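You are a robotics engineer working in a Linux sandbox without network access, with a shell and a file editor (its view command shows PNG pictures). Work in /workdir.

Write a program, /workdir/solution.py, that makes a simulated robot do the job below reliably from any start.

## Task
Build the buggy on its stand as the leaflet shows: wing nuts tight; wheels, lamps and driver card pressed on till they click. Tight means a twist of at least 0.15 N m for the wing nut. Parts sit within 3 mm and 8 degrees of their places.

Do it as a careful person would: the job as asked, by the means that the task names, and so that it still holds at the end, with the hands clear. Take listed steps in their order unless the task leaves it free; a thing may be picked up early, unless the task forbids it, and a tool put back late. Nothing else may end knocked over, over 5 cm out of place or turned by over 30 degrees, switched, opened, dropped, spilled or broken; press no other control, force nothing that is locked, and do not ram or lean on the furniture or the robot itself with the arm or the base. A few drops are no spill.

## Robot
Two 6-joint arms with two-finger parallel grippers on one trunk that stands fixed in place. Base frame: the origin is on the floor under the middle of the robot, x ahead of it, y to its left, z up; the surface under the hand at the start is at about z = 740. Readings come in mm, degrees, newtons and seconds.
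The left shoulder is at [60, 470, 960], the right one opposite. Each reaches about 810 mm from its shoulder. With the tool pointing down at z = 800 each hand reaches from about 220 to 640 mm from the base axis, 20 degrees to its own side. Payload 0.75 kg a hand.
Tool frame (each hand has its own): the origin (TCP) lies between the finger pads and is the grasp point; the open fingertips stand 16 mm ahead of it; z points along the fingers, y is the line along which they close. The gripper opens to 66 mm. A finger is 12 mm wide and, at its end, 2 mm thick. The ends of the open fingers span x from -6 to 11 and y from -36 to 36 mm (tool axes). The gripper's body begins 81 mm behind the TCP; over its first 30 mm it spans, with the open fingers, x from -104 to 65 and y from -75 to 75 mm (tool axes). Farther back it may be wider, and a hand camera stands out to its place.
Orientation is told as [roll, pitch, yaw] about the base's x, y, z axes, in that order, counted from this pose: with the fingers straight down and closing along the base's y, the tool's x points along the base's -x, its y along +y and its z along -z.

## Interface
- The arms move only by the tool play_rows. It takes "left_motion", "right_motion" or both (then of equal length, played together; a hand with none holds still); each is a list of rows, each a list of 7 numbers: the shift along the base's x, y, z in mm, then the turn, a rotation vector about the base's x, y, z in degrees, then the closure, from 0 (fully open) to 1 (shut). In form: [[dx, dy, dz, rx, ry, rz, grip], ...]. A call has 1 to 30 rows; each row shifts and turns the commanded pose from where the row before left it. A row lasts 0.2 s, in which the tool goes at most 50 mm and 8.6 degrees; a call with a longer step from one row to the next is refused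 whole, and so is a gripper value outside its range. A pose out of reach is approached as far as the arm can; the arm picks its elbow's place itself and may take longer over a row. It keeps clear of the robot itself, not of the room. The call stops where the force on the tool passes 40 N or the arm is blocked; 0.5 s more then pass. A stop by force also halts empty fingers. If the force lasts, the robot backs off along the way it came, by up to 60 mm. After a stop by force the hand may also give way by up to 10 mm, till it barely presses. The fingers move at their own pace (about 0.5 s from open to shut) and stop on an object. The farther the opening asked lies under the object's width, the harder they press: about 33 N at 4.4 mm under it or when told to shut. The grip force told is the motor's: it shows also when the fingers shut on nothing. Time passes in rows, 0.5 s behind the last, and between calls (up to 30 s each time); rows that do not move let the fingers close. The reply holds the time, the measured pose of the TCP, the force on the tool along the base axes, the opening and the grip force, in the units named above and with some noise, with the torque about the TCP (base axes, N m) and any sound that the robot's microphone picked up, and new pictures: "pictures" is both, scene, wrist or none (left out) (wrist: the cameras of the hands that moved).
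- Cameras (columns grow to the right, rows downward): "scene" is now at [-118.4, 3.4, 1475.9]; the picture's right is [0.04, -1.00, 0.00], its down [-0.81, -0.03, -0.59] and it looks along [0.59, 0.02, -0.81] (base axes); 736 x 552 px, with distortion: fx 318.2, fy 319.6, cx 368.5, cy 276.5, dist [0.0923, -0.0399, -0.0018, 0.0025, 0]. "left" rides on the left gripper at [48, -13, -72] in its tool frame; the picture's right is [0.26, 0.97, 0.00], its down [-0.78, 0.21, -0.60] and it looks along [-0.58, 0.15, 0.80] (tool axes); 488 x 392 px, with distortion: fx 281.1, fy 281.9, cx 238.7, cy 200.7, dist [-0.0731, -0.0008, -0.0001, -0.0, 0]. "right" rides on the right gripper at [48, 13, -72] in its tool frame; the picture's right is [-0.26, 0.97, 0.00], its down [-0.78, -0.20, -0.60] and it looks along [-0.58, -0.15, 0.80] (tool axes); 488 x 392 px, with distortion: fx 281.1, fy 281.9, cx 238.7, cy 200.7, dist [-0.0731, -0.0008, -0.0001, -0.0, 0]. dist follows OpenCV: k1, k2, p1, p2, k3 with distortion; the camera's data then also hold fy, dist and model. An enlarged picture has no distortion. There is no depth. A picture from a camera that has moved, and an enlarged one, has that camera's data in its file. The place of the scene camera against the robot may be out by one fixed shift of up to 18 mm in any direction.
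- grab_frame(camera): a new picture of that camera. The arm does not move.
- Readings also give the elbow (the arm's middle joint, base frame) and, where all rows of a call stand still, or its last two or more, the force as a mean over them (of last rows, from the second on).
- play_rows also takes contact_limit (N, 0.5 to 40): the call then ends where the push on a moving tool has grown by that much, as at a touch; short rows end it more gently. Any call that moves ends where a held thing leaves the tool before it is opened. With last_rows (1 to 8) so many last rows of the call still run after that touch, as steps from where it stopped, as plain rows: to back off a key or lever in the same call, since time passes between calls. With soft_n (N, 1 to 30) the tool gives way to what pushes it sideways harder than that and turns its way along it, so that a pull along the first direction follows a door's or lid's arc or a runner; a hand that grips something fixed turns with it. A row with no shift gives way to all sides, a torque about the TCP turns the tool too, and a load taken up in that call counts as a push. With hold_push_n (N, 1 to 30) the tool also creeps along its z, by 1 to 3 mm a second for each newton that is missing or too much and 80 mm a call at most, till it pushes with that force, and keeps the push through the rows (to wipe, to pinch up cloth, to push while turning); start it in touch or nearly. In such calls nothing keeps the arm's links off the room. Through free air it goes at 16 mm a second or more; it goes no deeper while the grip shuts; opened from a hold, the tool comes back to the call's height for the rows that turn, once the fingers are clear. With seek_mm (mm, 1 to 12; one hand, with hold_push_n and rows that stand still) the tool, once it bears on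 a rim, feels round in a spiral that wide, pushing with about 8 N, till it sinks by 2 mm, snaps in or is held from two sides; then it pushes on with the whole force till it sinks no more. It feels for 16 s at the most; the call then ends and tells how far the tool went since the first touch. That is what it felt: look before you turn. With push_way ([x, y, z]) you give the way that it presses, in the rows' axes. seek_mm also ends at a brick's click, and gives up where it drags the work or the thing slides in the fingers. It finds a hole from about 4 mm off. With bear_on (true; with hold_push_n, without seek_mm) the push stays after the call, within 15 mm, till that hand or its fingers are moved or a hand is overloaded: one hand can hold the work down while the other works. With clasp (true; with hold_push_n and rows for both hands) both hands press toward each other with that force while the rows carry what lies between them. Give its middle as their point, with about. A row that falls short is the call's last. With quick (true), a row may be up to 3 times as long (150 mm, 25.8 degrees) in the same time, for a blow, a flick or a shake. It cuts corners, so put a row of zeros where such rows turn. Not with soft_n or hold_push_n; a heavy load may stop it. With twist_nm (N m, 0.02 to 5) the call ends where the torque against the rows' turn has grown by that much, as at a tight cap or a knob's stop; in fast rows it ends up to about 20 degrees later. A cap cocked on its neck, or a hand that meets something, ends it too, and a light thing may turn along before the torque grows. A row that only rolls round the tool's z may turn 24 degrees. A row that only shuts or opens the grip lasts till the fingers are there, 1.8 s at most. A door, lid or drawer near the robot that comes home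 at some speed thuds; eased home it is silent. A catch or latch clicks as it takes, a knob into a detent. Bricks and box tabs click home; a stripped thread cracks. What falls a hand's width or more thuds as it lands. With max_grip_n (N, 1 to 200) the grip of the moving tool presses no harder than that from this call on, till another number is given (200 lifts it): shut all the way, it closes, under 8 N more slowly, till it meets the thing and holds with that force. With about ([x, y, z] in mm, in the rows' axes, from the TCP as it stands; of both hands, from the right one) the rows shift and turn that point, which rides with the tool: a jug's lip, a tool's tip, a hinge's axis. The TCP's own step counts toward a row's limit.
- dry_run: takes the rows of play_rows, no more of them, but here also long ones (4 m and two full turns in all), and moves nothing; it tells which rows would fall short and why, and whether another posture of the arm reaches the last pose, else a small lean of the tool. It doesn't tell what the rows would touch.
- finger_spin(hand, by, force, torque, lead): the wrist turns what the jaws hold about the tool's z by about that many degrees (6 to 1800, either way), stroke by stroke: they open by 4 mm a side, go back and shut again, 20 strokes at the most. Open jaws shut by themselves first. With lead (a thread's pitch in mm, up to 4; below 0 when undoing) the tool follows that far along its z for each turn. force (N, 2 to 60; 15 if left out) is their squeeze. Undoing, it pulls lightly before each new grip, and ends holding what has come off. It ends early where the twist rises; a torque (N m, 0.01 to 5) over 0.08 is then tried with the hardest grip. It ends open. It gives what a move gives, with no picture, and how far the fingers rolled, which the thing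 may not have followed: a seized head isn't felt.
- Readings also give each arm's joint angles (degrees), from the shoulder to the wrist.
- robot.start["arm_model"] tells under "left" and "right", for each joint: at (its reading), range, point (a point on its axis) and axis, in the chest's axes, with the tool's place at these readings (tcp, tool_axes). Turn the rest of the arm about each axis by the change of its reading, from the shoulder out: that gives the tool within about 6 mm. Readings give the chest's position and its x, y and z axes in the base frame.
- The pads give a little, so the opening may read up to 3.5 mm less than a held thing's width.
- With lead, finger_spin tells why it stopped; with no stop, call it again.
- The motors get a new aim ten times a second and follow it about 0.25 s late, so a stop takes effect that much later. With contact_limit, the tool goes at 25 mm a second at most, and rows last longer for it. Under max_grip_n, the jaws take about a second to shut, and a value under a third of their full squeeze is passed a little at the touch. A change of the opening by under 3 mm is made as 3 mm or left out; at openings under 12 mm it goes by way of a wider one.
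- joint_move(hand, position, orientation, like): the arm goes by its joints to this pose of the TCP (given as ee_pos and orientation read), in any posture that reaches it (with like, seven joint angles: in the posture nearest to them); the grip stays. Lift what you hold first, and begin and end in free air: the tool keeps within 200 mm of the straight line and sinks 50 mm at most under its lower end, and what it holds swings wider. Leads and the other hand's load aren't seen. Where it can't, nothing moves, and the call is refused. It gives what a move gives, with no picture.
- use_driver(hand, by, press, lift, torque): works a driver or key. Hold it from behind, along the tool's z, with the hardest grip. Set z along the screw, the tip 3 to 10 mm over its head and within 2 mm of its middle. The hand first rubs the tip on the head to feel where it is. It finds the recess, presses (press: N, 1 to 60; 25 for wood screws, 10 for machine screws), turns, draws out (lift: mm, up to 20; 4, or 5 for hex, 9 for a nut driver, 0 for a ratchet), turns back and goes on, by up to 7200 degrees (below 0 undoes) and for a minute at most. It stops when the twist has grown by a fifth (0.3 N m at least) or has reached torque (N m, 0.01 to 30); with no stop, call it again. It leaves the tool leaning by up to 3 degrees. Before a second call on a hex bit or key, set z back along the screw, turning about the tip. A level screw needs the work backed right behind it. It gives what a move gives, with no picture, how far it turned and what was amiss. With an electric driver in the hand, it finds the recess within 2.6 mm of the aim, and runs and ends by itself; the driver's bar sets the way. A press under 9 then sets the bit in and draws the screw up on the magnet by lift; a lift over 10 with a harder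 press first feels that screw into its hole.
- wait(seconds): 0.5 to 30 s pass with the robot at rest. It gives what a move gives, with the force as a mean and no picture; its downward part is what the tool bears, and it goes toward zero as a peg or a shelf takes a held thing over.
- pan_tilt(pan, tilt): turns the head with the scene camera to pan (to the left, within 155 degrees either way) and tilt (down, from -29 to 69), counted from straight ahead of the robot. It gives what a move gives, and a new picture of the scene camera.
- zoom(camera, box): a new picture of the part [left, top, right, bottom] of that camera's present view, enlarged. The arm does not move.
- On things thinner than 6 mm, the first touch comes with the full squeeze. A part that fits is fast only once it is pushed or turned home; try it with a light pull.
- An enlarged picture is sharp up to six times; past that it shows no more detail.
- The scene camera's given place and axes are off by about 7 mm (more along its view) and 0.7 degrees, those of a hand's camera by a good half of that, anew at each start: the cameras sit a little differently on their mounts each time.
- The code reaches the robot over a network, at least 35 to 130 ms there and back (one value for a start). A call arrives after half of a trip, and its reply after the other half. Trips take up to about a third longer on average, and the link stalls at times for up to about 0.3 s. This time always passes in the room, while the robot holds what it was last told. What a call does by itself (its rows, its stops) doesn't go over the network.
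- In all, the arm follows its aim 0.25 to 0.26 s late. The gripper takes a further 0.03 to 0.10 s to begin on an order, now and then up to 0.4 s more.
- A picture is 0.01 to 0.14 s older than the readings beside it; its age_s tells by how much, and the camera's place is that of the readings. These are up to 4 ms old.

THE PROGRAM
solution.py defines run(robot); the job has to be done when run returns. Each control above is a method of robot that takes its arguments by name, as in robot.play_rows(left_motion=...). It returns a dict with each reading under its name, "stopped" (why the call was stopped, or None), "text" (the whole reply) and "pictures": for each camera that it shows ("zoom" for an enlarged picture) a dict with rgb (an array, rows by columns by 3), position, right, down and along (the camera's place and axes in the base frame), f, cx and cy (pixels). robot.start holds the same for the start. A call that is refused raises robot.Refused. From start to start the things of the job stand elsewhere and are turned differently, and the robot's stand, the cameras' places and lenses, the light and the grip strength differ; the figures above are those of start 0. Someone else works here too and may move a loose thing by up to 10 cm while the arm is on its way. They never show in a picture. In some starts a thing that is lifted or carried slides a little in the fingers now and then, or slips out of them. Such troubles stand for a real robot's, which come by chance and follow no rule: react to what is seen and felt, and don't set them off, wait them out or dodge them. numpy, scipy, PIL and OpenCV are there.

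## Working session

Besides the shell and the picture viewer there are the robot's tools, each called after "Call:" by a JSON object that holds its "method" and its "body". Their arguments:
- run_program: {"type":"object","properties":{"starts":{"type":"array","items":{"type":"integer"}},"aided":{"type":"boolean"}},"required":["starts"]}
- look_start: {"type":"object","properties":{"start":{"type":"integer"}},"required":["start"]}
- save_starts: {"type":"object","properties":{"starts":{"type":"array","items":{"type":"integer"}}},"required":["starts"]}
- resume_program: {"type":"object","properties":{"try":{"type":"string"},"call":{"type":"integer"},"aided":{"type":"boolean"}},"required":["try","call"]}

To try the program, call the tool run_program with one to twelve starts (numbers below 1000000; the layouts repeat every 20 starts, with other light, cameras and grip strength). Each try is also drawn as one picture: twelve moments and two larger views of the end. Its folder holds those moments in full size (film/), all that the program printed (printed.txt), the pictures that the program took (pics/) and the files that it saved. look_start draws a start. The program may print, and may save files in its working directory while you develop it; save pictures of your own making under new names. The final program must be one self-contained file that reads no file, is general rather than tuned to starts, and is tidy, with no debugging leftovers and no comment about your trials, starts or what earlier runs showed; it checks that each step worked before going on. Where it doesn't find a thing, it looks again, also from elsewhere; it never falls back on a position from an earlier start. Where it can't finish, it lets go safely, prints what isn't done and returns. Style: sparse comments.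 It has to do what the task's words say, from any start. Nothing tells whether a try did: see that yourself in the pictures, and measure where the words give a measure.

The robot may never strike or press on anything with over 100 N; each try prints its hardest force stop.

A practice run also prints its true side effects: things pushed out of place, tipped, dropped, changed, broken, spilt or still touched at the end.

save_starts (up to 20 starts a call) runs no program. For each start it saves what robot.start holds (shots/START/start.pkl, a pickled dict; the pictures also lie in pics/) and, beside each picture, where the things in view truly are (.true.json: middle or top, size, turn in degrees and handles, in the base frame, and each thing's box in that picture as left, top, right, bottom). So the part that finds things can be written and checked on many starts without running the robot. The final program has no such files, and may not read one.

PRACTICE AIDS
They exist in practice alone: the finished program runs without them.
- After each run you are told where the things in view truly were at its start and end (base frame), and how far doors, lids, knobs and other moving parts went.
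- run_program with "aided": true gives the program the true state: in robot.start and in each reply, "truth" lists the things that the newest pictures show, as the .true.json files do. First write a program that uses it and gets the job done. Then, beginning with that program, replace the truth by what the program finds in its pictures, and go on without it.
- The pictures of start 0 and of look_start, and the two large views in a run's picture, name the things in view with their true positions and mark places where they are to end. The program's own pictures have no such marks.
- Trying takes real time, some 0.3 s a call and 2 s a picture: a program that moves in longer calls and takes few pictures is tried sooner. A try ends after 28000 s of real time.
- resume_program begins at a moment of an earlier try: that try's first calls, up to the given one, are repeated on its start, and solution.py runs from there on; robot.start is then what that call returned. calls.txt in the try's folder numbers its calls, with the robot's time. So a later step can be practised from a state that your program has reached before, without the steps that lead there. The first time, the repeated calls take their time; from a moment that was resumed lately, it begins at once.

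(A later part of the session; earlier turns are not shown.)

```bash
cd /workdir; cat src/30_vision.py src/45_hand.py
```

```text
# ---------------------------------------------------------------- vision

# Brightness counts for less than hue, so that shadows make weak edges.
TONE = np.array([[0.29, 0.29, 0.29], [0.71, 0.0, -0.71], [-0.41, 0.82, -0.41]])
BLACK = 14.0


def camera_pose(pic):
    u, _, vt = np.linalg.svd(np.array([pic['right'], pic['down'], pic['along']], float).T)
    return pose(pic['position'], u @ vt)


class View:
    """A picture without distortion, and the pose T of its camera."""

    def __init__(self, pic, T=None):
        rgb = np.ascontiguousarray(pic['rgb'])
        self.h, self.w = rgb.shape[:2]
        self.f, self.c = float(pic['f']), vec(pic['cx'], pic['cy'])
        self.valid = np.ones((self.h, self.w), np.uint8)
        if pic.get('dist') is not None:
            K = np.array([[self.f, 0, self.c[0]], [0, pic.get('fy', self.f), self.c[1]], [0, 0, 1]])
            new = np.array([[self.f, 0, self.c[0]], [0, self.f, self.c[1]], [0, 0, 1]])
            maps = cv2.initUndistortRectifyMap(K, vec(*pic['dist']), None, new, (self.w, self.h), cv2.CV_32FC1)
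            rgb = cv2.remap(rgb, *maps, cv2.INTER_CUBIC, borderMode=cv2.BORDER_REPLICATE)
            self.valid = cv2.remap(self.valid, *maps, cv2.INTER_NEAREST)
        self.rgb = rgb
        self.smooth = cv2.GaussianBlur(rgb.astype(np.float32), (0, 0), 0.8)
        self.T = camera_pose(pic) if T is None else T

    def project(self, P):
        Q = (np.asarray(P, float) - self.T[:3, 3]) @ self.T[:3, :3]
        return Q[..., :2] * self.f / np.maximum(Q[..., 2:], 1e-3) + self.c, Q[..., 2]

    def rays(self, uv):
        D = np.c_[(np.atleast_2d(uv) - self.c) / self.f, np.ones(len(np.atleast_2d(uv)))]
        return D / np.linalg.norm(D, axis=1)[:, None] @ self.T[:3, :3].T

    def on_level(self, uv, z):
        D = self.rays(uv)
        return self.T[:3, 3] + D * ((z - self.T[2, 3]) / D[:, 2])[:, None]

    def inside(self, uv, margin=0):
        return ((uv >= margin) & (uv <= vec(self.w, self.h) - 1 - margin)).all(-1)

    def sample(self, uv):
        uv = np.asarray(uv, np.float32)
        return cv2.remap(self.smooth, uv[..., 0], uv[..., 1], cv2.INTER_LINEAR, borderMode=cv2.BORDER_REPLICATE)


class Edges:
    """Visible edge points of the movers in a view, and how well each fits at every sideways offset."""

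    def __init__(self, view, movers, others, reach, count):
        self.view, self.n = view, 0
        eye = view.T[:3, 3]
        rows = []
        for k, (s, T) in enumerate(movers):
            to = apply(inv(T), eye) - s.a
            f1, f2 = (to * s.n1).sum(1) > 0, (to * s.n2).sum(1) > 0
            i = np.nonzero(np.where(s.smooth, f1 != f2, f1 | f2))[0]
            rows.append(np.c_[apply(T, s.a[i]), apply(T, s.b[i]), s.trust[i], s.line[i], np.full(len(i), k), i])
        E = np.concatenate(rows)
        (ua, za), (ub, zb) = view.project(E[:, :3]), view.project(E[:, 3:6])
        keep = (za > 15) & (zb > 15) & (view.inside(ua) | view.inside(ub) | view.inside((ua + ub) / 2))
        E, along = E[keep], (ub - ua)[keep]
        length = np.linalg.norm(along, axis=1)
        share = length * np.where(E[:, 7], 0.5, 1.0)
        if share.sum() < 30:
            return
        ends = np.cumsum(share)
        gap = max(2.5, ends[-1] / (2 * count))
        at = np.arange(gap / 2, ends[-1], gap)
        i = np.searchsorted(ends, at)
        part = 1 - (ends[i] - at) / share[i]
        E, tangent = E[i], along[i] / length[i, None]
        P = E[:, :3] + (E[:, 3:6] - E[:, :3]) * part[:, None]
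        uv, depth = view.project(P)
        normal = tangent[:, ::-1] * (1, -1)
        line = E[:, 7] > 0
        off = np.where(line, 3.0, 1.3)[:, None] * normal
        dist, colour, who = cast(movers + others, eye, view.rays(np.r_[uv, uv - off, uv + off]))
        n = len(P)
        tone = np.log(colour + BLACK) @ TONE.T
        expect = tone[2 * n:] - tone[n:2 * n]
        strength = np.linalg.norm(expect, axis=1)
        own = (who[n:2 * n] == E[:, 8]) | (who[2 * n:] == E[:, 8])
        shiny = np.array([s.shiny for s, _ in movers])[E[:, 8].astype(int)]
        keep = view.inside(uv, 3) & own & (dist[:n] > np.linalg.norm(P - eye, axis=1) - 0.4)
        keep &= np.where(line, (strength < 0.05) & (depth < 2.2 * view.f), (strength > 0.1) | shiny)
        keep[keep] = view.valid[uv[keep, 1].astype(int), uv[keep, 0].astype(int)] > 0
        self.n = int(keep.sum())
        if not self.n:
            return
        self.P, self.uv, self.normal, self.line = P[keep], uv[keep], normal[keep], line[keep]
        self.owner, self.edge, self.part = E[keep, 8].astype(int), E[keep, 9].astype(int), part[keep]
        self.reach = reach
        self.shiny = shiny[keep]
        strength[keep] = np.where(self.shiny, np.where(who[n:2 * n] == who[2 * n:], 0.4, 0.55)[keep], strength[keep])
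        self.weight = E[keep, 6] * np.where(self.line, 0.8, np.minimum(1, strength[keep] / 0.55) ** 2)
        self.rate(tangent[keep], expect[keep], strength[keep], depth[keep])

    def rate(self, tangent, expect, strength, depth):
        steps = np.arange(-self.reach - 4, self.reach + 5)
        grid = self.uv[:, None] + steps[:, None] * self.normal[:, None]
        rgb = sum(self.view.sample(grid + t * tangent[:, None]) for t in (-1.5, 0, 1.5)) / 3 + BLACK
        way = expect / np.maximum(strength, 1e-6)[:, None]
        log = np.log(rgb)
        jump = (log[:, 6:-2] - log[:, 2:-6]) @ TONE.T
        good = np.einsum('nsc,nc->ns', jump, way)
        size = np.linalg.norm(jump, axis=2) + 1e-6
        score = np.minimum(1, np.maximum(good, 0) / np.clip(0.45 * strength, 0.1, 0.5)[:, None]) * (good / size) ** 2
        mix = (way @ TONE)[:, None] / (rgb[:, 6:-2] + rgb[:, 2:-6])
        d = rgb[:, 2:] - rgb[:, :-2]
        left, mid, right = [(d[:, 2 + j:d.shape[1] - 4 + j] * mix).sum(2) for j in range(3)]
        if self.shiny.any():
            # Bare metal may look bright or dark.
            score[self.shiny] = np.minimum(1, size[self.shiny] / 0.4)
            slope = np.linalg.norm((d / (rgb[:, 2:] + rgb[:, :-2]) ** 0.5)[self.shiny] @ TONE.T, axis=2)
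            left[self.shiny], mid[self.shiny], right[self.shiny] = [slope[:, 2 + j:slope.shape[1] - 4 + j] for j in range(3)]
        if self.line.any():
            grey = log[self.line] @ vec(0.45, 0.4, 0.15)
            m = grey.shape[1]
            wide = (self.view.f / depth[self.line] > 3)[:, None]
            rise = np.where(wide, grey[:, 4:-4] - np.maximum(grey[:, :-8], grey[:, 8:]),
                            grey[:, 4:-4] - np.maximum(grey[:, 2:-6], grey[:, 6:-2]))
            score[self.line] = np.clip((rise - 0.008) / 0.04, 0, 1)
            left[self.line], mid[self.line], right[self.line] = [grey[:, 3 + j:m - 5 + j] for j in range(3)]
        peak = (mid >= left) & (mid > right) & self.view.inside(grid[:, 4:-4], 1)
        self.score = np.where(peak, score, 0).astype(np.float32)
        self.offset = steps[4:-4] + np.clip(0.5 * (right - left) / np.maximum(2 * mid - left - right, 1e-9), -0.5, 0.5)

    def slopes(self):
        """Sideways picture motion of each point, in pixels for a shift along the world's axes."""
        v = self.view
        Q = (self.P - v.T[:3, 3]) @ v.T[:3, :3]
        return np.c_[self.normal, -(self.normal * Q[:, :2]).sum(1) / Q[:, 2]] * (v.f / Q[:, 2:]) @ v.T[:3, :3].T

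    def jacobian(self, about):
        g = self.slopes()
        return np.c_[g, np.cross(self.P - about, g) * RAD]


def search(score, weight, J, start, rng):
    """The best of many guesses z (in prior deviations) for edges that move by J (z - start)."""
    reach = score.shape[1] // 2
    rows = np.arange(len(J))[:, None] * (2 * reach + 3)
    scale = np.sqrt((J ** 2).sum(1) @ weight / weight.sum())
    best, size = start[None], np.eye(6)
    _, sv, vt = np.linalg.svd(J * np.sqrt(weight / weight.sum())[:, None], full_matrices=False)
    for blur, guesses in ((max(scale / 4, 1.5), 1500), (max(scale / 8, 1.2), 900), (max(scale / 16, 1.0), 900), (1.0, 600)):
        k = np.exp(-0.5 * (np.arange(-reach, reach + 1)[:, None] - np.arange(-reach, reach + 1)) ** 2 / blur ** 2)
        soft = np.minimum(score @ k.astype(np.float32), 1)
        soft = np.pad((soft - soft.mean(1, keepdims=True)) * weight[:, None].astype(np.float32), ((0, 0), (1, 1))).ravel()
        for _ in range(2):
            z = np.r_[best, best[rng.integers(len(best), size=guesses)] + rng.normal(size=(guesses, 6)) @ size]
            at = np.clip(np.rint(J @ (z - start).T), -reach - 1, reach + 1).astype(int) + reach + 1
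            value = soft[rows + at].sum(0) / weight.sum() - 0.004 * (z ** 2).sum(1)
            best = z[np.argsort(-value)[:12]]
            size = np.minimum(0.7, 0.8 * blur / np.maximum(sv, 1e-9))[:, None] * vt
    return best[0]


class Fit:
    def __init__(self, M, quality=0.0, points=0, cov=None):
        self.M, self.quality, self.points, self.cov = M, quality, points, cov


def track(views, movers, others, about, prior, count=500, wide=True, z=np.zeros(6)):
    """The motion M of the movers that best lays their edges on the views; prior is a covariance root."""
    rng = np.random.default_rng(0)
    fit = Fit(np.eye(4), cov=prior @ prior.T)
    for stage in range(0 if wide else 1, 3):
        d = prior @ z
        M = motion(d, about)
        moved = [(s, M @ T) for s, T in movers]
        reach = 6
        if stage == 0:
            eye = views[0].T[:3, 3]
            far = max(40.0, min(norm(apply(T, s.centre) - eye) for s, T in movers))
            arm = min(max(norm(apply(T, s.centre) - about) + s.radius for s, T in movers), far)
            sway = np.abs(prior[:3]).max() + np.abs(prior[3:]).max() * RAD * arm
            reach = int(np.clip(3 * sway * max(v.f for v in views) / far, 8, 90))
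        found = [e for e in (Edges(v, moved, others, reach, count) for v in views) if e.n]
        if sum(e.n for e in found) < 12:
            return fit
        J = np.concatenate([e.jacobian(about + d[:3]) for e in found]) @ prior
        score, offset, weight = [np.concatenate([getattr(e, k) for e in found]) for k in ('score', 'offset', 'weight')]
        start = z.copy()
        if stage == 0:
            z = search(score, weight, J, start, rng)
        rows = np.arange(len(J))
        for width in ((3.0, 2.0, 1.5), (2.5, 1.5, 1.0, 1.0), (1.2, 0.9, 0.8))[stage]:
            miss = offset - (J @ (z - start))[:, None]
            pull = score * np.exp(-0.5 * (miss / width) ** 2)
            pick = pull.argmax(1)
            w = pull[rows, pick] * weight
            # Errors of neighbouring points are alike, so many points count as few.
            w = w * min(1.0, 60 / max(w.sum(), 1e-6)) / 0.6 ** 2
            H = J.T @ (J * w[:, None]) + np.eye(6)
            z = z + np.linalg.solve(H, J.T @ (w * miss[rows, pick]) - z)
        met = (score * np.exp(-0.5 * (miss / 1.5) ** 2)).max(1)
        fit = Fit(motion(prior @ z, about), float(met @ weight / weight.sum()), float(weight.sum()),
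                  prior @ np.linalg.inv(H) @ prior.T)
    return fit
# ---------------------------------------------------------------- gripper and arm geometry

TIP = vec(4.2, 0, 16)
WIDE = 66.0
LENS, GAZE = vec(48, 0, -72), vec(-0.59, 0, 0.81)
UPPER, FORE, HAND, CROOK = math.hypot(59.55, 300), 300.0, 199.75, math.degrees(math.atan2(59.55, 300))
STIFFNESS = vec(1.38, 4.6, 4.0, 1.36, 0.645, 0.55)  # N m for a degree
LIMITS = np.array([[-175, 175], [-104, 70], [2, 178], [-175, 175], [10, 126], [-175, 175]], float)


def make_finger(s):
    blade = Solid([[(-0.9, 0, 16), (9.2, 0, 16), (9.2, s * 1.5, 16), (-0.9, s * 1.5, 16)],
                   [(-19.6, s * 5.2, -33), (18.4, s * 5.2, -33), (18.4, s * 23.5, -33), (-19.6, s * 23.5, -33)]], GRIPPER)
    blade.smooth[:] = True
    bulge = [(-19.9, -33), (18.4, -33), (27, -40), (31, -48), (27, -57), (-24, -57), (-29, -48)]
    return Shape([blade, prism(bulge, s * 5, s * 29, GRIPPER, 'y', trust=0), box(-22, 21, s * 6, s * 28, -74, -57, GRIPPER, trust=0)])


FINGERS = {s: make_finger(s) for s in BOTH}
PALM = Shape([box(-22, 20, -75, 75, -102, -73, GRIPPER), box(-33, 20, -60, 60, -102, -90, GRIPPER),
              box(38, 68, -28, 28, -96, -66, GRIPPER), box(18, 60, -22, 22, -120, -90, GRIPPER),
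              box(-38, 18, -20, 20, -134, -100, GRIPPER), box(-115, -38, -24, 24, -140, -93, GRIPPER),
              box(-28, 28, -36, 36, -230, -134, GRIPPER)])
FINGER_SKIN = np.concatenate([skin(s, gap) for s, gap in zip(FINGERS[1].solids, (3.5, 9, 12))])
PALM_SKIN = np.concatenate([skin(s, 14) for s in PALM.solids])


def hand_points(opening):
    one = FINGER_SKIN + Y * opening / 2
    return np.r_[one, one * (1, -1, 1), PALM_SKIN]


def hand_slack(points):
    """The farther from the fingertips, the less well a point's place is known."""
    return np.clip((10 - points[:, 2]) * 0.055, 0, 7)


def finger_things(T, opening):
    return [(FINGERS[s], T @ pose(s * Y * opening / 2)) for s in BOTH]


def clearance(points, things, slack=0.0, enough=8.0):
    """The least distance from the points, less their slack, to the things; no more than `enough`."""
    least, reach = enough, enough + np.max(slack)
    slack = np.broadcast_to(slack, len(points))
    lo, hi = points.min(0) - reach, points.max(0) + reach
    for shape, T in things:
        c = apply(T, shape.centre)
        if norm(c - np.clip(c, lo, hi)) > shape.radius:
            continue
        P = (points - T[:3, 3]) @ T[:3, :3]
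        near = ((P > shape.lo - reach) & (P < shape.hi + reach)).all(1)
        if not near.any():
            continue
        P, give = P[near], slack[near]
        for j in np.nonzero(((shape.los < P.max(0) + reach) & (shape.his > P.min(0) - reach)).all(1))[0]:
            s = shape.solids[j]
            least = min(least, ((P @ s.n.T - s.d).max(1) - give).min())
    return float(least)


def hand_room(T, opening, things, spare=1.0, enough=4.0):
    """How far the hand at T keeps from the things, with `spare` times its slack; no more than `enough`."""
    points, back = hand_points(opening), inv(T)
    least = clearance(apply(T, points), things, hand_slack(points) * spare, enough)
    thin = [np.c_[apply(back @ U, shape.spikes[:, :3]), shape.spikes[:, 3]] for shape, U in things if len(shape.spikes)]
    if thin and least > 0:
        thin, hand = np.concatenate(thin), finger_things(np.eye(4), opening) + [(PALM, np.eye(4))]
        least = clearance(thin[:, :3], hand, thin[:, 3] + hand_slack(thin) * spare, least)
    return least


def about_z(a):
    c, s = math.cos(a * RAD), math.sin(a * RAD)
    return np.array([[c, -s, 0], [s, c, 0], [0, 0, 1]])


def about_y(a):
    c, s = math.cos(a * RAD), math.sin(a * RAD)
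    return np.array([[c, 0, s], [0, 1, 0], [-s, 0, c]])


def forward(side, q):
    """The tool's pose in the base frame, and its Jacobian about the TCP for degrees."""
    shoulder = vec(60, 470 * side, 960)
    A = about_z(-side * q[0])
    B = A @ about_y(q[1])
    C = B @ about_y(q[2])
    D = C @ about_z(-side * q[3])
    R = D @ about_y(q[4]) @ about_z(-side * q[5])
    elbow = shoulder + B @ vec(59.55, 0, 300)
    wrist = elbow + C[:, 2] * FORE
    tcp = wrist + R[:, 2] * HAND
    axes = np.array([-side * Z, A[:, 1], A[:, 1], -side * C[:, 2], D[:, 1], -side * R[:, 2]])
    levers = tcp - np.array([shoulder, shoulder, elbow, wrist, wrist, wrist])
    return pose(tcp, R), np.c_[np.cross(axes, levers) * RAD, axes].T


def inverse(side, T):
    """Joint angles for one or many tool poses in the base frame, and the wrist's distance from the shoulder."""
    R = T[..., :3, :3]
    W = T[..., :3, 3] - R[..., 2] * HAND - vec(60, 470 * side, 960)
    d = np.linalg.norm(W, axis=-1)
    az, dip = np.arctan2(W[..., 1], W[..., 0]), np.arccos(W[..., 2] / d)
    a = np.arccos(np.clip((UPPER ** 2 + d ** 2 - FORE ** 2) / (2 * UPPER * d), -1, 1))
    b = np.arccos(np.clip((FORE ** 2 + d ** 2 - UPPER ** 2) / (2 * FORE * d), -1, 1))
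    ca, sa, cb, sb = [v[..., None] for v in (np.cos(az), np.sin(az), np.cos(dip + b), np.sin(dip + b))]
    u, v, w = ca * R[..., 0, :] + sa * R[..., 1, :], ca * R[..., 1, :] - sa * R[..., 0, :], R[..., 2, :]
    u, w = cb * u - sb * w, sb * u + cb * w
    q = [-side * az, dip - a - CROOK * RAD, a + b + CROOK * RAD, -side * np.arctan2(v[..., 2], u[..., 2]),
         np.arccos(np.clip(w[..., 2], -1, 1)), -side * np.arctan2(w[..., 1], -w[..., 0])]
    return np.stack(q, -1) / RAD, d


def within(q, d, margin=0.0, reach=603.0):
    return ((q >= LIMITS[:, 0] + margin) & (q <= LIMITS[:, 1] - margin)).all(-1) & (d < reach)
```

```bash
cd /workdir; cat src/60_plan.py src/75_cell.py
```

```text
# ---------------------------------------------------------------- planning

# What stands round the board: the leaflet, the cloth and the wall; and the robot's own trunk, in the base frame.
ROOM = Shape([box(200, 400, -290, 290, TABLE_Z, 320, WHITE), box(130, 400, -650, -450, TABLE_Z, 50, TEAL),
              box(-400, 500, 670, 800, TABLE_Z, 800, WHITE)])
TRUNK = Shape([box(-300, 180, -650, 650, 700, 835, DARK)] + [rod((60, 470 * s), 85, 835, 1000, DARK) for s in BOTH])
REGRASP = 5.0
# The share of the usual margins that is still asked for once a part is in the hand.
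HELD = 0.3


class Grasps:
    """All the ways to pinch a kind of part: tool poses in the part's frame, widths and costs."""
    made = {}

    def __init__(self, kind):
        poses, widths, costs = [], [], []
        for point, axis, width, past in kind.pinches:
            first = unit(np.cross(axis, X if abs(axis[2]) > 0.9 else Z))
            for y in (axis, -axis):
                for R in turns(axis, 7.5):
                    R = np.array([np.cross(y, R @ first), y, R @ first]).T
                    G = pose(point - R @ (TIP - Z * past), R)
                    if hand_room(G, width + 1, [(kind.shape, np.eye(4))], HELD) > 0:
                        aside = norm(point - kind.shape.solids[0].centre) / kind.shape.radius
                        poses.append(G)
                        widths.append(width)
                        end_on = 0 if kind.axis is None else (R[:, 2] @ kind.axis) ** 2 + 4 * (axis @ kind.axis) ** 2
                        flimsy = 1.5 * (3 - past) if kind is MAST else 4.0 * (np.abs(axis).max() < 0.99)
                        if kind is CARD and axis is Y:
                            flimsy = 1.2 * max(0, 4.5 - past * abs(R[0, 2]) - 5 * abs(R[0, 0])) ** 2
                        costs.append(2 * aside ** 2 + end_on + flimsy)
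        self.G, self.width, self.cost = np.array(poses), np.array(widths), np.array(costs)

    @classmethod
    def of(cls, kind):
        if kind not in cls.made:
            cls.made[kind] = cls(kind)
        return cls.made[kind]


def strain(arm, T, spare=1.0):
    """How awkward these tool poses are for an arm: infinite where it cannot take them with so much to spare."""
    q, d = inverse(arm.side, arm.board @ T)
    sight = -(T[..., 2, :3] @ unit(TIP - LENS))
    cost = (np.maximum(d - 545, 0) / 24) ** 2 + (np.maximum(0.8 - sight, 0) / 0.2) ** 2 + 1.5 * (1 + T[..., 2, 2])
    cost += (np.maximum(25 - q[..., 4], 0) / 8) ** 2 + (np.maximum(abs(q[..., 5]) - 110, 0) / 50) ** 2
    possible = within(q, d, np.multiply.outer(spare, vec(6, 2.5, 4, 20, 6, 17)), 603 - 6 * spare)
    return np.where(possible & (sight > 0.1), cost, np.inf)


def lowest(T, opening, spare):
    """The level of the hand's lowest corner, less its slack, for many poses."""
    parts = [(PALM.points, 0)] + [(FINGERS[s].points, s * T[:, 2, 1] * opening / 2) for s in BOTH]
    return T[:, 2, 3] + np.min([(T[:, 2, :3] @ P.T - np.outer(spare, hand_slack(P))).min(1) + aside for P, aside in parts], 0)


def cramp(room):
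    """The cost of having only so much room."""
    return 0.35 * np.maximum(4 - room, 0) ** 1.5 + 2 * np.maximum(1.6 - room, 0)


class Stance:
    """A tool pose at a part, with the opening and the way by which the empty fingers come or go."""

    def __init__(self, T, opening, back, room):
        self.T, self.opening, self.back, self.cost = T, opening, back, cramp(room)
        self.room = room  #dev


def stance(arm, T, width, own, things, way=None, travel=8.0, spare=1.0):
    """The roomiest stance at tool pose T, or None. The part, held, moves `travel` against `way` from there."""
    def room(U, opening, against):
        return hand_room(U, opening, against, spare)

    carried = shifted(T, -travel * (-Z if way is None else way))
    least = min(room(T, width + 5, things), room(carried, width + 1, things))
    if least < 0.7 * spare or not np.isfinite(strain(arm, carried, spare)):
        return None
    backs = [Z, unit(Z - T[:3, 2]), -T[:3, 2]]
    if any(apply(U, shape.points)[:, 2].max() > apply(T, TIP)[2] + 35 for shape, U in own):
        backs.reverse()
    for opening in (min(width + 16, WIDE), min(width + 10, WIDE), width + 5):
        if opening > width + 5 and room(T, opening, things) < least - 0.7:
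            continue
        for back in backs:
            if all(room(shifted(T, back * d), opening, things * (d > 0) + own) > spare for d in (0, 7, 16, 30, 55)):
                return Stance(T, opening, back, least)
    return None


class Leg:
    """One carry: the arm takes the part as at `take` and leaves it at the pose `to` as at `leave`."""

    def __init__(self, arm, width, take, leave, to, last, cost):
        self.arm, self.width, self.take, self.leave, self.to, self.last, self.cost = arm, width, take, leave, to, last, cost


def free_spots(kind, things, near=None):
    """Poses in which a part can be set down on the mat; with `near`, only at a few roomy spots near that point."""
    spots = [vec(x, y, 0) for x, ys in ((-133, (0, 60, 130, 210, 300)), (-60, (95, 180, 280, 370)), (20, (110, 190, 270)))
             for y in {s * y for y in ys for s in BOTH}]
    if near is not None:
        others = [apply(T, shape.centre) for shape, T in things if shape.radius < 60]
        spots = sorted(spots, key=lambda at: norm(at - near) + 10 * max([0] + [80 - norm(at - p) for p in others]))[:5]
    found = []
    for rest, R in enumerate(kind.rests[:kind.steady]):
        upright = [S for S in kind.twins if R[2, :3] @ S[:3, :3] @ R[2, :3] > 0.99]
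        outline = apply(R, kind.outline)
        outline = outline[outline[:, 2] < outline[:, 2].min() + 12] * (1, 1, 0) + Z * 6
        for at in spots:
            for yaw in np.arange(0, 360 / len(upright), 15):
                P = apply(pose(at, about_z(yaw)), outline)
                if (np.abs(P[:, :2]) < MAT - 3).all() and clearance(P, things) > 5.9:
                    found.append(lying(kind, rest, at, yaw))
    return np.array(found).reshape(-1, 4, 4)


class Planner:
    """Finds the easiest way to bring a part from `start` to one of the goals, by regrasps if need be.

    An entry is one grasp by one arm at one place. Node 0 is the start, node 1 the goals, the others are spots on the mat.
    With `held`, a grasp and its width, the part is in the first arm's hand.
    """
    SKEWS = [(0, 0)] + [(tilt, twist) for tilt in (0, 8, -8, 16, -16) for twist in (0, 12, -12, 24, -24) if tilt or twist]

    def __init__(self, kind, arms, things, held=None, shun=lambda arm, T, node: 0, spare=1.0):
        self.kind, self.arms, self.things, self.held, self.shun = kind, arms, things, held, shun
        table = Grasps.of(kind)
        self.G, self.width, self.extra, self.spare = table.G, table.width, table.cost, np.full(len(table.G), spare)
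        if held:
            self.G, self.width = np.r_[self.G, [held[0]]], np.r_[self.width, held[1]]
            self.extra, self.spare = np.r_[self.extra, 0], np.r_[self.spare, HELD]
        self.places, self.rows, self.seen = [], [], {}

    def grasps(self, k, skew):
        """A hand may come askew to a light part, which turns as the fingers shut."""
        tilt, twist = self.SKEWS[skew]
        G = self.G[k] @ motion(vec(0, 0, 0, tilt, 0, twist), TIP)
        G[..., :3, 3] -= G[..., :3, 2] * self.width[k][..., None] / 2 * abs(tilt) * RAD
        return G

    def add(self, poses, nodes, floor, skew=0):
        twins, count = self.kind.twins, len(self.G)
        poses, nodes = np.repeat(poses, len(twins), 0) @ np.tile(twins, (len(poses), 1, 1)), np.repeat(nodes, len(twins))
        levels, group = np.unique(poses[:, 2].round(3), axis=0, return_inverse=True)
        G, (tilt, twist) = self.grasps(np.arange(count), skew), self.SKEWS[skew]
        keys = np.einsum('kji,kj->ki', G[:, :3, :3], self.kind.keys.mean(0) - G[:, :3, 3]) - LENS
        blind = keys @ GAZE < 0.87 * np.linalg.norm(keys, axis=1)
        for j in range(len(levels)):
            i = np.nonzero(group.ravel() == j)[0]
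            room = lowest(poses[i[0]] @ G, self.width + 5, self.spare) - floor
            k = np.nonzero(room > 0.7 * self.spare)[0]
            for a, arm in enumerate(self.arms):
                cost = strain(arm, poses[i, None] @ G[k], self.spare[k]) + self.extra[k] / 2
                cost += (skew > 0) + (tilt / 8) ** 2 + 0.7 * (twist / 12) ** 2
                seated = 1.5 * (1 + G[k, :3, 2] @ poses[i[0], 2, :3]) + np.where(blind[k] & self.seating, np.inf, 0)
                cost += np.select([nodes[i, None] > 1, nodes[i, None] > 0], [REGRASP / 2, seated])
                ii, kk = np.nonzero(np.isfinite(cost) & ~(bool(self.held and a) & (k == count - 1)))
                self.rows.append(np.c_[len(self.places) + i[ii], nodes[i[ii]], a * count + k[kk], cost[ii, kk], ii * 0 + skew,
                                       cramp(room[k[kk]])])
        self.places.extend(poses)

    def check(self, row):
        place, node, (a, k) = self.places[int(row[0])], int(row[1]), divmod(int(row[2]), len(self.G))
        T = place @ self.grasps(k, int(row[4]))
        key = (a, node, self.spare[k], *T[:3].round(1).ravel())
        if key not in self.seen:
            entry = self.entry if node == 1 else (None, 8)
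            self.seen[key] = stance(self.arms[a], T, self.width[k], [(self.kind.shape, place)], self.things, *entry, self.spare[k])
        return self.seen[key]

    def solve(self, best):
        """The first leg of the best chain of entries, unless `best` is better. Stances are checked as they come up."""
        E = np.concatenate(self.rows)
        node, key, cost = E[:, 1].astype(int), E[:, 2].astype(int), E[:, 3] + E[:, 5]
        checked = (node == 0) & bool(self.held)
        for turn in range(400):
            # The longer the search, the less is hoped of what has not been checked.
            path = cheapest(node, key, cost + 0.01 * turn * ~checked)
            todo, total = [i for i in path if not checked[i]], cost[path].sum()
            if not path or best and total >= best.cost:
                break
            if not todo:
                a, k = divmod(key[path[0]], len(self.G))
                leg = Leg(self.arms[a], self.width[k], None if self.held else self.check(E[path[0]]), self.check(E[path[1]]),
                          self.places[int(E[path[1], 0])], len(path) == 2, total)
                leg.skew = inv(self.G[k]) @ self.grasps(k, int(E[path[0], 4]))
                leg.info = [(self.arms[key[i] // len(self.G)].name[0], round(cost[i], 1), E[i]) for i in path], self.places, self.G  #dev
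                return leg
            alike = [np.nonzero((node == node[i]) & ~checked & (abs(cost - cost[i]) < 1e-6 + 0.02 * turn))[0][:24]
                     for i in todo if node[i] <= self.seating]
            for i in np.unique(np.concatenate(alike + [todo])):
                s, checked[i] = self.check(E[i]), True
                cost[i] = np.inf if s is None else E[i, 3] + s.cost + self.shun(self.arms[key[i] // len(self.G)], s.T, node[i])
        return best

    def plan(self, start, goals, way=-Z, travel=0.0):
        self.entry, self.seating = (way, travel + 3), travel > 0
        floor = 0 if (abs(apply(start, self.kind.shape.centre)[:2]) < MAT - 25).all() else TABLE_Z
        self.add(np.array(goals), np.ones(len(goals)), 0)
        if self.held:
            self.rows.append(np.array([[0, 0, len(self.G) - 1, 0, 0, 0]]))
        else:
            self.add(start[None], np.zeros(1), floor)
        best = self.solve(None)
        if best is None or best.cost > REGRASP + 3:
            spots = free_spots(self.kind, self.things)
            self.add(spots, np.arange(len(spots)) + 2, 0)
            best = self.solve(best)
        if not self.held and (best is None or best.take.cost + float(strain(best.arm, best.take.T)) > 5):
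            for skew in range(1, len(self.SKEWS)):
                self.add(start[None], np.zeros(1), floor, skew)
            best = self.solve(best)
        return best


def cheapest(node, key, cost):
    """The cheapest chain of entries from node 0 to node 1; entries with the same key are joined by a carry."""
    value = np.full(max(node.max(initial=0), 1) + 1, np.inf)
    value[1] = 0
    for _ in range(3 if len(value) > 2 else 1):
        onward = np.full(key.max(initial=0) + 1, np.inf)
        landing = np.where(node > 0, cost + value[node], np.inf)
        np.minimum.at(onward, key, landing)
        leaving = cost + onward[key]
        value[:] = np.inf
        np.minimum.at(value, node, leaving)
        value[1] = 0
    path, at = [], 0
    while at != 1 and np.isfinite(value[0]) and len(path) < 6:
        i = np.where(node == at, leaving, np.inf).argmin()
        j = np.where(key == key[i], landing, np.inf).argmin()
        path, at = path + [i, j], node[j]
    return path
# ---------------------------------------------------------------- the workplace

KINDS = [MOTOR, WHEEL, BAR, CARD, LAMP, MAST, BATTERY, BUMPER, NUT]


class Cell:
    """The robot, and what is known of the things before it."""

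    def __init__(self, robot):
        self.robot, self.bearings, self.chassis, self.table = robot, None, ON_STAND, np.eye(4)
        self.parts, self.seats, self.clicks = [], make_seats(), 0
        self.failures, self.ghosts, self.landmark, self.rng = [], [], None, np.random.default_rng(0)
        self.arms = [Arm(self, 'left', 1), Arm(self, 'right', -1)]
        for arm in self.arms:
            arm.hear(robot.start)
            arm.calibrate(robot.start['pictures'][arm.name])

    def call(self, name, **args):
        try:
            reply = getattr(self.robot, name)(**args)
        except self.robot.Refused as refusal:
            dev.count(None)  #dev
            raise Trouble(f'{name} was refused: {refusal}')
        dev.count(reply)  #dev
        self.clicks += any(word in str(reply.get('heard')) for word in ('snap', 'click'))
        if 'left_ee_pos' in reply:
            self.reply = reply  #dev
            for arm in self.arms:
                arm.hear(reply)
                if reply['stopped']:
                    # Any stop makes both arms aim at where they are.
                    arm.aim, arm.synced, arm.braced = arm.read, False, None
        return reply

    def other(self, arm):
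        return self.arms[arm is self.arms[0]]

    def fixed(self):
        return [(BOARD, np.eye(4)), (CHASSIS, self.chassis)]

    def things(self, but=None):
        held = [but] + [arm.part for arm in self.arms]
        return self.fixed() + [(p.kind.shape, p.T) for p in self.parts if p not in held] + [(TABLE_TOP, self.table)]

    def obstacles(self, but=None):
        return self.things(but) + [(ROOM, self.table), (TRUNK, inv(self.bearings.board()))]

    def loose(self, kind):
        return [p for p in self.parts if p.kind is kind and not p.seat]

    def overview(self):
        """A sharp view of the whole board from the head, with both arms out of the way."""
        for arm in self.arms:
            if not arm.parked:
                arm.park()
        for pan, tilt in ((3, 48), (-8, 42), (12, 54)):
            pic = self.call('pan_tilt', pan=pan, tilt=tilt)['pictures']['scene']
            whole = View(pic)
            board = mat_pose(whole)
            if board is not None:
                break
        else:
            raise Trouble('the mat is not to be seen')
        rows = (-225 + np.clip(self.table[0, 3], 0, 35), -9), (215 + max(self.table[0, 3] - 50, 0), 90)
        uv = whole.project(apply(board, [(x, y, z) for x, z in rows for y in (-560, 580)]))[0]
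        lo, hi = np.maximum(uv.min(0), 0), np.minimum(uv.max(0), (whole.w, whole.h))
        size = vec(4 / 3, 1) * max(hi[1] - lo[1], (hi[0] - lo[0]) / 3.8)
        boxes = [np.r_[x, lo[1], x + size[0], min(lo[1] + size[1], whole.h)] for x in np.linspace(lo[0], hi[0] - size[0], 3)]
        view = mosaic([self.call('zoom', camera='scene', box=[int(n) for n in b])['pictures']['zoom'] for b in boxes])
        camera, view.T = view.T, inv(board) @ view.T
        for prior in (spread(6, (0.8, 0.8, 0.6)), spread(2, 0.3)):
            view.T = inv(track([view], self.fixed(), [], vec(0, 0, 0), prior, 900).M) @ view.T
        self.notice(camera @ inv(view.T))
        return view

    def notice(self, board):
        """Takes in where the head sees the board, which may have slid since it last did."""
        if self.bearings is None:
            self.bearings = Bearings(board)
        elif norm(between(self.landmark[0], board) * (1, 1, 0, 0, 0, 4)) > 4:
            dev.note('BOARD SLID', between(self.landmark[0], board))  #dev
            self.bearings.shift(board @ inv(self.landmark[0]) @ self.landmark[1])
            behind = motion(between(np.eye(4), inv(board) @ self.landmark[0]) * (1, 1, 0, 0, 0, 1), vec(0, 0, 0))
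            self.table = behind @ self.table
            for part in self.parts:
                if (abs(part.centre[:2]) > MAT).any():
                    part.T = behind @ part.T
        self.landmark = board, self.bearings.board()

    def slid(self, shift):
        self.landmark = self.landmark[0], self.bearings.board()
        self.notice(self.landmark[0] @ pose(shift))

    def lacking(self, kind):
        return sum(s.kind is kind and not s.part for s in self.seats) - len(self.loose(kind))

    def perched(self, part):
        """Whether a part is thought to lie on the chassis, where the head cannot tell it."""
        over = (abs(apply(inv(self.chassis), part.centre)[:2]) < CHASSIS.hi[:2]).all()
        return over and all(norm(part.centre - p) > 12 for kind, p in self.ghosts if kind is part.kind)

    def survey(self):
        """Finds the loose parts anew."""
        view = self.overview()
        before, self.parts = self.parts, [p for p in self.parts if p.seat or self.perched(p)]
        finder = Finder(view, self.things(), vec(0, 0, 0), 750)
        for kind in filter(self.lacking, KINDS):
            ghosts = [p for k, p in self.ghosts if k is kind]
            found = finder.find(kind, self.lacking(kind), ghosts)
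            if 0 < len(found) < self.lacking(kind):
                found += finder.find(kind, self.lacking(kind) - len(found), ghosts)
            # A part that the head does not see well may still lie where a hand saw it.
            ranked = [(p.sure, p) for p in found] + [(Part.SURE * (p.sure == 1), p) for p in before if p.kind is kind and not p.seat]
            for _, part in sorted(ranked, key=lambda r: -r[0]):
                if self.lacking(kind) and all(norm(part.centre - p) > 12 for p in ghosts + [p.centre for p in self.parts]):
                    self.parts.append(part)
        dev.note('survey', [(n, round(s, 2)) for n, s in getattr(finder, 'last', [])], 'LACKING', [k.name for k in KINDS if self.lacking(k)])  #dev
        dev.snap(view, self.things()[2:], self.fixed(), 'survey')  #dev

    def sweep(self):
        """Looks over the board with the hands' cameras for the parts that the head does not see well."""
        for part in [p for p in self.parts if not p.seat and p.sure < Part.SURE]:
            if not inspect(self, self.arms, part):
                self.parts.remove(part)
        for arm in self.arms[::-1]:
            for x, y in ((-150, 150), (-150, 390), (60, 440), (90, 220), (-20, 300), (120, 40)):
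                point = vec(x, y * arm.side, 0) + self.rng.uniform(-25, 25, 3) * (1, 1, 0)
                T = self.vantage(arm, point, 250)[0] if any(map(self.lacking, KINDS)) else None
                if T is not None:
                    arm.travel(T)
                    view = arm.look()
                    finder = Finder(view, self.things() + arm.body(), point, 190)
                    for kind in filter(self.lacking, KINDS):
                        for part in finder.find(kind, self.lacking(kind), least=0.55):
                            self.parts += [part] * follow_part(self, arm, view, part, 1, 3)
                    dev.note('sweep', point, [(n, round(s, 2)) for n, s in getattr(finder, 'last', [])])  #dev
                    dev.snap(view, self.things()[2:], self.fixed() + arm.body(), 'sweep')  #dev
        if any(map(self.lacking, KINDS)):
            self.ghosts = []

    def vantage(self, arm, point, far):
        """An easy tool pose from which the hand's camera sees a point at that distance, and its cost."""
        towards = point - inv(arm.board)[:3] @ vec(60, 470 * arm.side, 960, 1)
        bearing, sight = math.atan2(towards[1], towards[0]) / RAD, unit(TIP + Z * 25 - arm.mount[:3, 3])
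        found = []
        for yaw in (bearing, bearing - 45, bearing + 45):
            for lean in (0, 15, 30, 45, 60):
                for roll in (0, 45, -45, 90, -90, 160):
                    R = about_z(yaw) @ about_y(-lean) @ DOWN @ about_z(roll)
                    T = pose(point - R @ (arm.mount[:3, 3] + sight * far), R)
                    found.append((float(strain(arm, T)) + norm(between(arm.tool, T)[3:]) / 150, len(found), T))
        for cost, _, T in sorted(found):
            if np.isfinite(cost) and hand_room(T, WIDE, self.obstacles(), 0, 20) > 15:
                return T, cost
        return None, np.inf

    def orient(self, arm):
        """Lets an arm find its bearings by the chassis."""
        for far in (260, 200, 320):
            T = self.vantage(arm, apply(self.chassis, vec(-40, 0, 0)), far)[0]
            if T is not None:
                arm.travel(T)
                if arm.look().sure and arm.look().sure:
                    return
        raise Trouble(f'the {arm.name} hand does not see the chassis')
```

```bash
cd /workdir; cat src/83_board.py; grep -n "WHEEL\|def make_seats" -A3 src/40_models.py | head -80; cat t82.py; cat t80.py
```

```text
# ---------------------------------------------------------------- the board

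def handhold(cell, shift):
    """The arm and the stance with which to pinch the post in front of the stand, and carry it by that shift."""
    things, found = cell.obstacles(), []
    for arm in cell.arms:
        for lean in range(22, 62, 4):
            for roll in (0, 180):
                R = about_y(-lean) @ DOWN @ about_z(roll)
                T = pose(vec(-86.2 - 5 * math.cos(lean * RAD), 0, 9) - R @ TIP, R)
                hold, end = stance(arm, T, 40, [], things, spare=HELD), shifted(T, shift)
                if hold and all(hand_room(U, 56, things[-1:], 0, 20) > 12 for U in (end, shifted(T, -X * 20))):
                    hold.back = unit(Z * 0.7 - X)
                    cost = hold.cost + float(strain(arm, T, HELD) + strain(arm, end, HELD)) + ((lean - 40) / 15) ** 2
                    found += [(cost, arm, hold)] * bool(np.isfinite(cost))
    if not found:
        raise Trouble('there is no way to take hold of the stand')
    return min(found, key=lambda f: f[0])[1:]


def haul(arm, shift):
    """Moves a hand that takes the board along. Returns how far it went."""
    start, opening = arm.tool, arm.opening
    arm.glide(shifted(start, shift * 0.03), shifted(start, shift), pace=4, free=False)
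    for _ in range(4):
        short = (shift - (arm.tool - start)[:3, 3]) * (1, 1, 0)
        dev.note('slid', between(start, arm.tool), 'w', arm.opening, 'F', arm.force)  #dev
        if norm(short) < 7 or arm.opening < opening - 4 or arm.creep(*np.outer(np.arange(1, 7) / 6, short), free=False):
            break
    arm.send([forward(arm.side, arm.q + arm.play.lead(arm.q))[0]], free=False)
    return (arm.tool - start)[:3, 3] * (1, 1, 0)


def pull(cell, shift):
    """Draws the board over the table."""
    arm, hold = handhold(cell, shift)
    dev.note('slide', shift, arm.name, hold.room, 'lean', angle(hold.T[:3, 2], -Z), hold.opening, hold.back)  #dev
    arm.closure = 1 - hold.opening / WIDE
    arm.travel(shifted(hold.T, hold.back * 28 + Z * 8))
    arm.look()
    arm.glide(shifted(hold.T, hold.back * 22), shifted(hold.T, hold.back * 9))
    arm.look()
    arm.glide(shifted(hold.T, hold.back * 1.5), pace=4)
    if arm.settle(hold.T, hold.back) < 4:
        arm.grip(0)
    dev.note('hold off', between(hold.T, arm.tool), 'w', arm.opening)  #dev
    gone = haul(arm, shift) if 35 < arm.opening < 43 else np.zeros(3)
    held = 35 < arm.opening < 43
    let_go(arm, hold)
    cell.slid(gone * held)
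    if not held:
        raise Trouble('the stand was not held')


def wanted_shift(cell):
    """How the board has to slide for both arms to work at the rear of the chassis."""
    x, y = apply(cell.arms[0].board @ ON_STAND, (55, 0, 0))[:2]
    aside = np.clip(np.clip(y, -110, 110) - y, -22 + cell.table[1, 3], 22 + cell.table[1, 3])
    off = min(abs(y + aside), 130)
    easy = 60 + min(math.sqrt(712 ** 2 - (470 + off) ** 2), math.sqrt(625 ** 2 - (470 - off) ** 2))
    return vec(np.clip(max(easy, 472) - x, cell.table[0, 3] - 140, 0), aside, 0)


def in_the_way(part):
    """Whether the board would push a part along, or might shed it, as it is drawn near."""
    x, y = part.centre[:2]
    points = apply(part.T, part.kind.shape.points)
    beside = abs(y) > MAT[1] and abs(points[:, 1]).min() < MAT[1] + 10 and x < 100
    ahead = x < 14 - MAT[0] or x < 0 and points[:, 2].min() < -2
    return not part.seat and (beside or ahead and abs(points[:, 1]).min() < MAT[1] + 10)


def draw_near(cell):
    """Draws the board toward the robot where the chassis is out of easy reach."""
    for _ in range(3):
        shift = wanted_shift(cell)
        if norm(shift) < 32:
            return
        for part in filter(in_the_way, cell.parts):
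            leg = make_plan(cell, part, None)
            if leg or part.centre[0] < -MAT[0]:
                put_aside(cell, pick(cell, part, None, leg).arm)
        pull(cell, shift)
        cell.survey()
        for arm in cell.arms:
            cell.orient(arm)
        cell.sweep()


def put_back(cell):
    """Pushes the board back to near where it lay."""
    for _ in range(3):
        shift = cell.table[:3, 3]
        if norm(shift) < 32:
            return
        thumb = Thumb(cell, cell.arms, [vec(-92.5, 0, 8)], X)
        thumb.come()
        gone = haul(thumb.arm, shift)
        thumb.T = thumb.arm.tool
        thumb.leave()
        cell.slid(gone)
        cell.overview()
161:MOTOR, NUT, WHEEL, LAMP = make_motor(), make_nut(), make_wheel(), make_lamp()
162-CARD, BATTERY, MAST = make_card(), make_battery(), make_mast()
163-BAR = make_plank('clamp bar', 8, 42, 3, [(0, 3), (13.55, 2.65), (-13.55, 2.65)], TEAL)
164-BUMPER = make_plank('bumper', 9, 46, 6, [(30, 3.15), (-30, 3.15)], GREY)
--
179:def make_seats():
180-    """The seats in the leaflet's order."""
181-    ends, sides = {1: 'rear', -1: 'front'}, {1: 'left', -1: 'right'}
182-    corners = [(a, b, f'{ends[a]} {sides[b]}') for a in BOTH for b in BOTH]
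--
186:    seats += [Seat(f'{name} wheel', WHEEL, (a * 62.6, b * 56.8, 11.2), 8.5, np.diag([b, b, 1]), -b * Y, True)
187-              for a, b, name in corners]
188-    seats.append(Seat('bumper', BUMPER, (-94.7, 0, 6), 18.5, drop=8))
189-    seats += [Seat(f'{sides[b]} lamp', LAMP, (-94.7, b * 30, 12), 6.5, click=True) for b in BOTH]
from lib import *
import json
run=sys.argv[1]; cell=ck(run+'/'+sys.argv[2]); ims=[]
for a in sys.argv[3:]:
    name,f,op=a.split(':'); arm=[x for x in cell.arms if x.name==name][0]
    pic=loadpic(glob.glob('/workdir/runs/'+run+'/pics/'+f+'*.png')[0]); v=View(pic,arm.mount); fg=finger_things(np.eye(4),float(op))
    fit=track([v],fg,[],arm.mount[:3,3],spread(4,.6)); print(a,between(np.eye(4),fit.M,arm.mount[:3,3]),fit.quality,fit.points,pic['f'],arm.mount[:3,3])
    ims.append(overlay(v,fg,[],1.3))
montage(ims,3,'/workdir/tmp/a.png')
from lib import *
for p in sys.argv[1:]:
    cell=ck(p); arm=cell.arms[0]; other=cell.arms[1]; at=arm.load[:3,3]
    edge = TABLE_TOP.lo[0] + cell.table[0, 3]
    spots = [vec(max(at[0] + x, edge), y * other.side, 0) for x in (0, -25, 25, -50, -75) for y in (215, 180, 250, 290)]
    th=Thumb(cell,[other],spots,-Z,clear=9); T=th.T
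    print(T, 'q',inverse(-1,other.board@T), 'table',cell.table[:3,3])
    for pt in cell.parts:
        if not pt.seat: print(pt.kind.name,pt.centre, round(hand_room(T,0,[(pt.kind.shape,pt.T)],0,80),1))
    print('room',hand_room(T,0,[(ROOM,cell.table)],0,80))
    m=[pt for pt in cell.parts if pt.kind is MAST][0]
    print('mast top in tool',apply(inv(T)@m.T,np.array([[0,0,104.5],[30,0,102]])))
```

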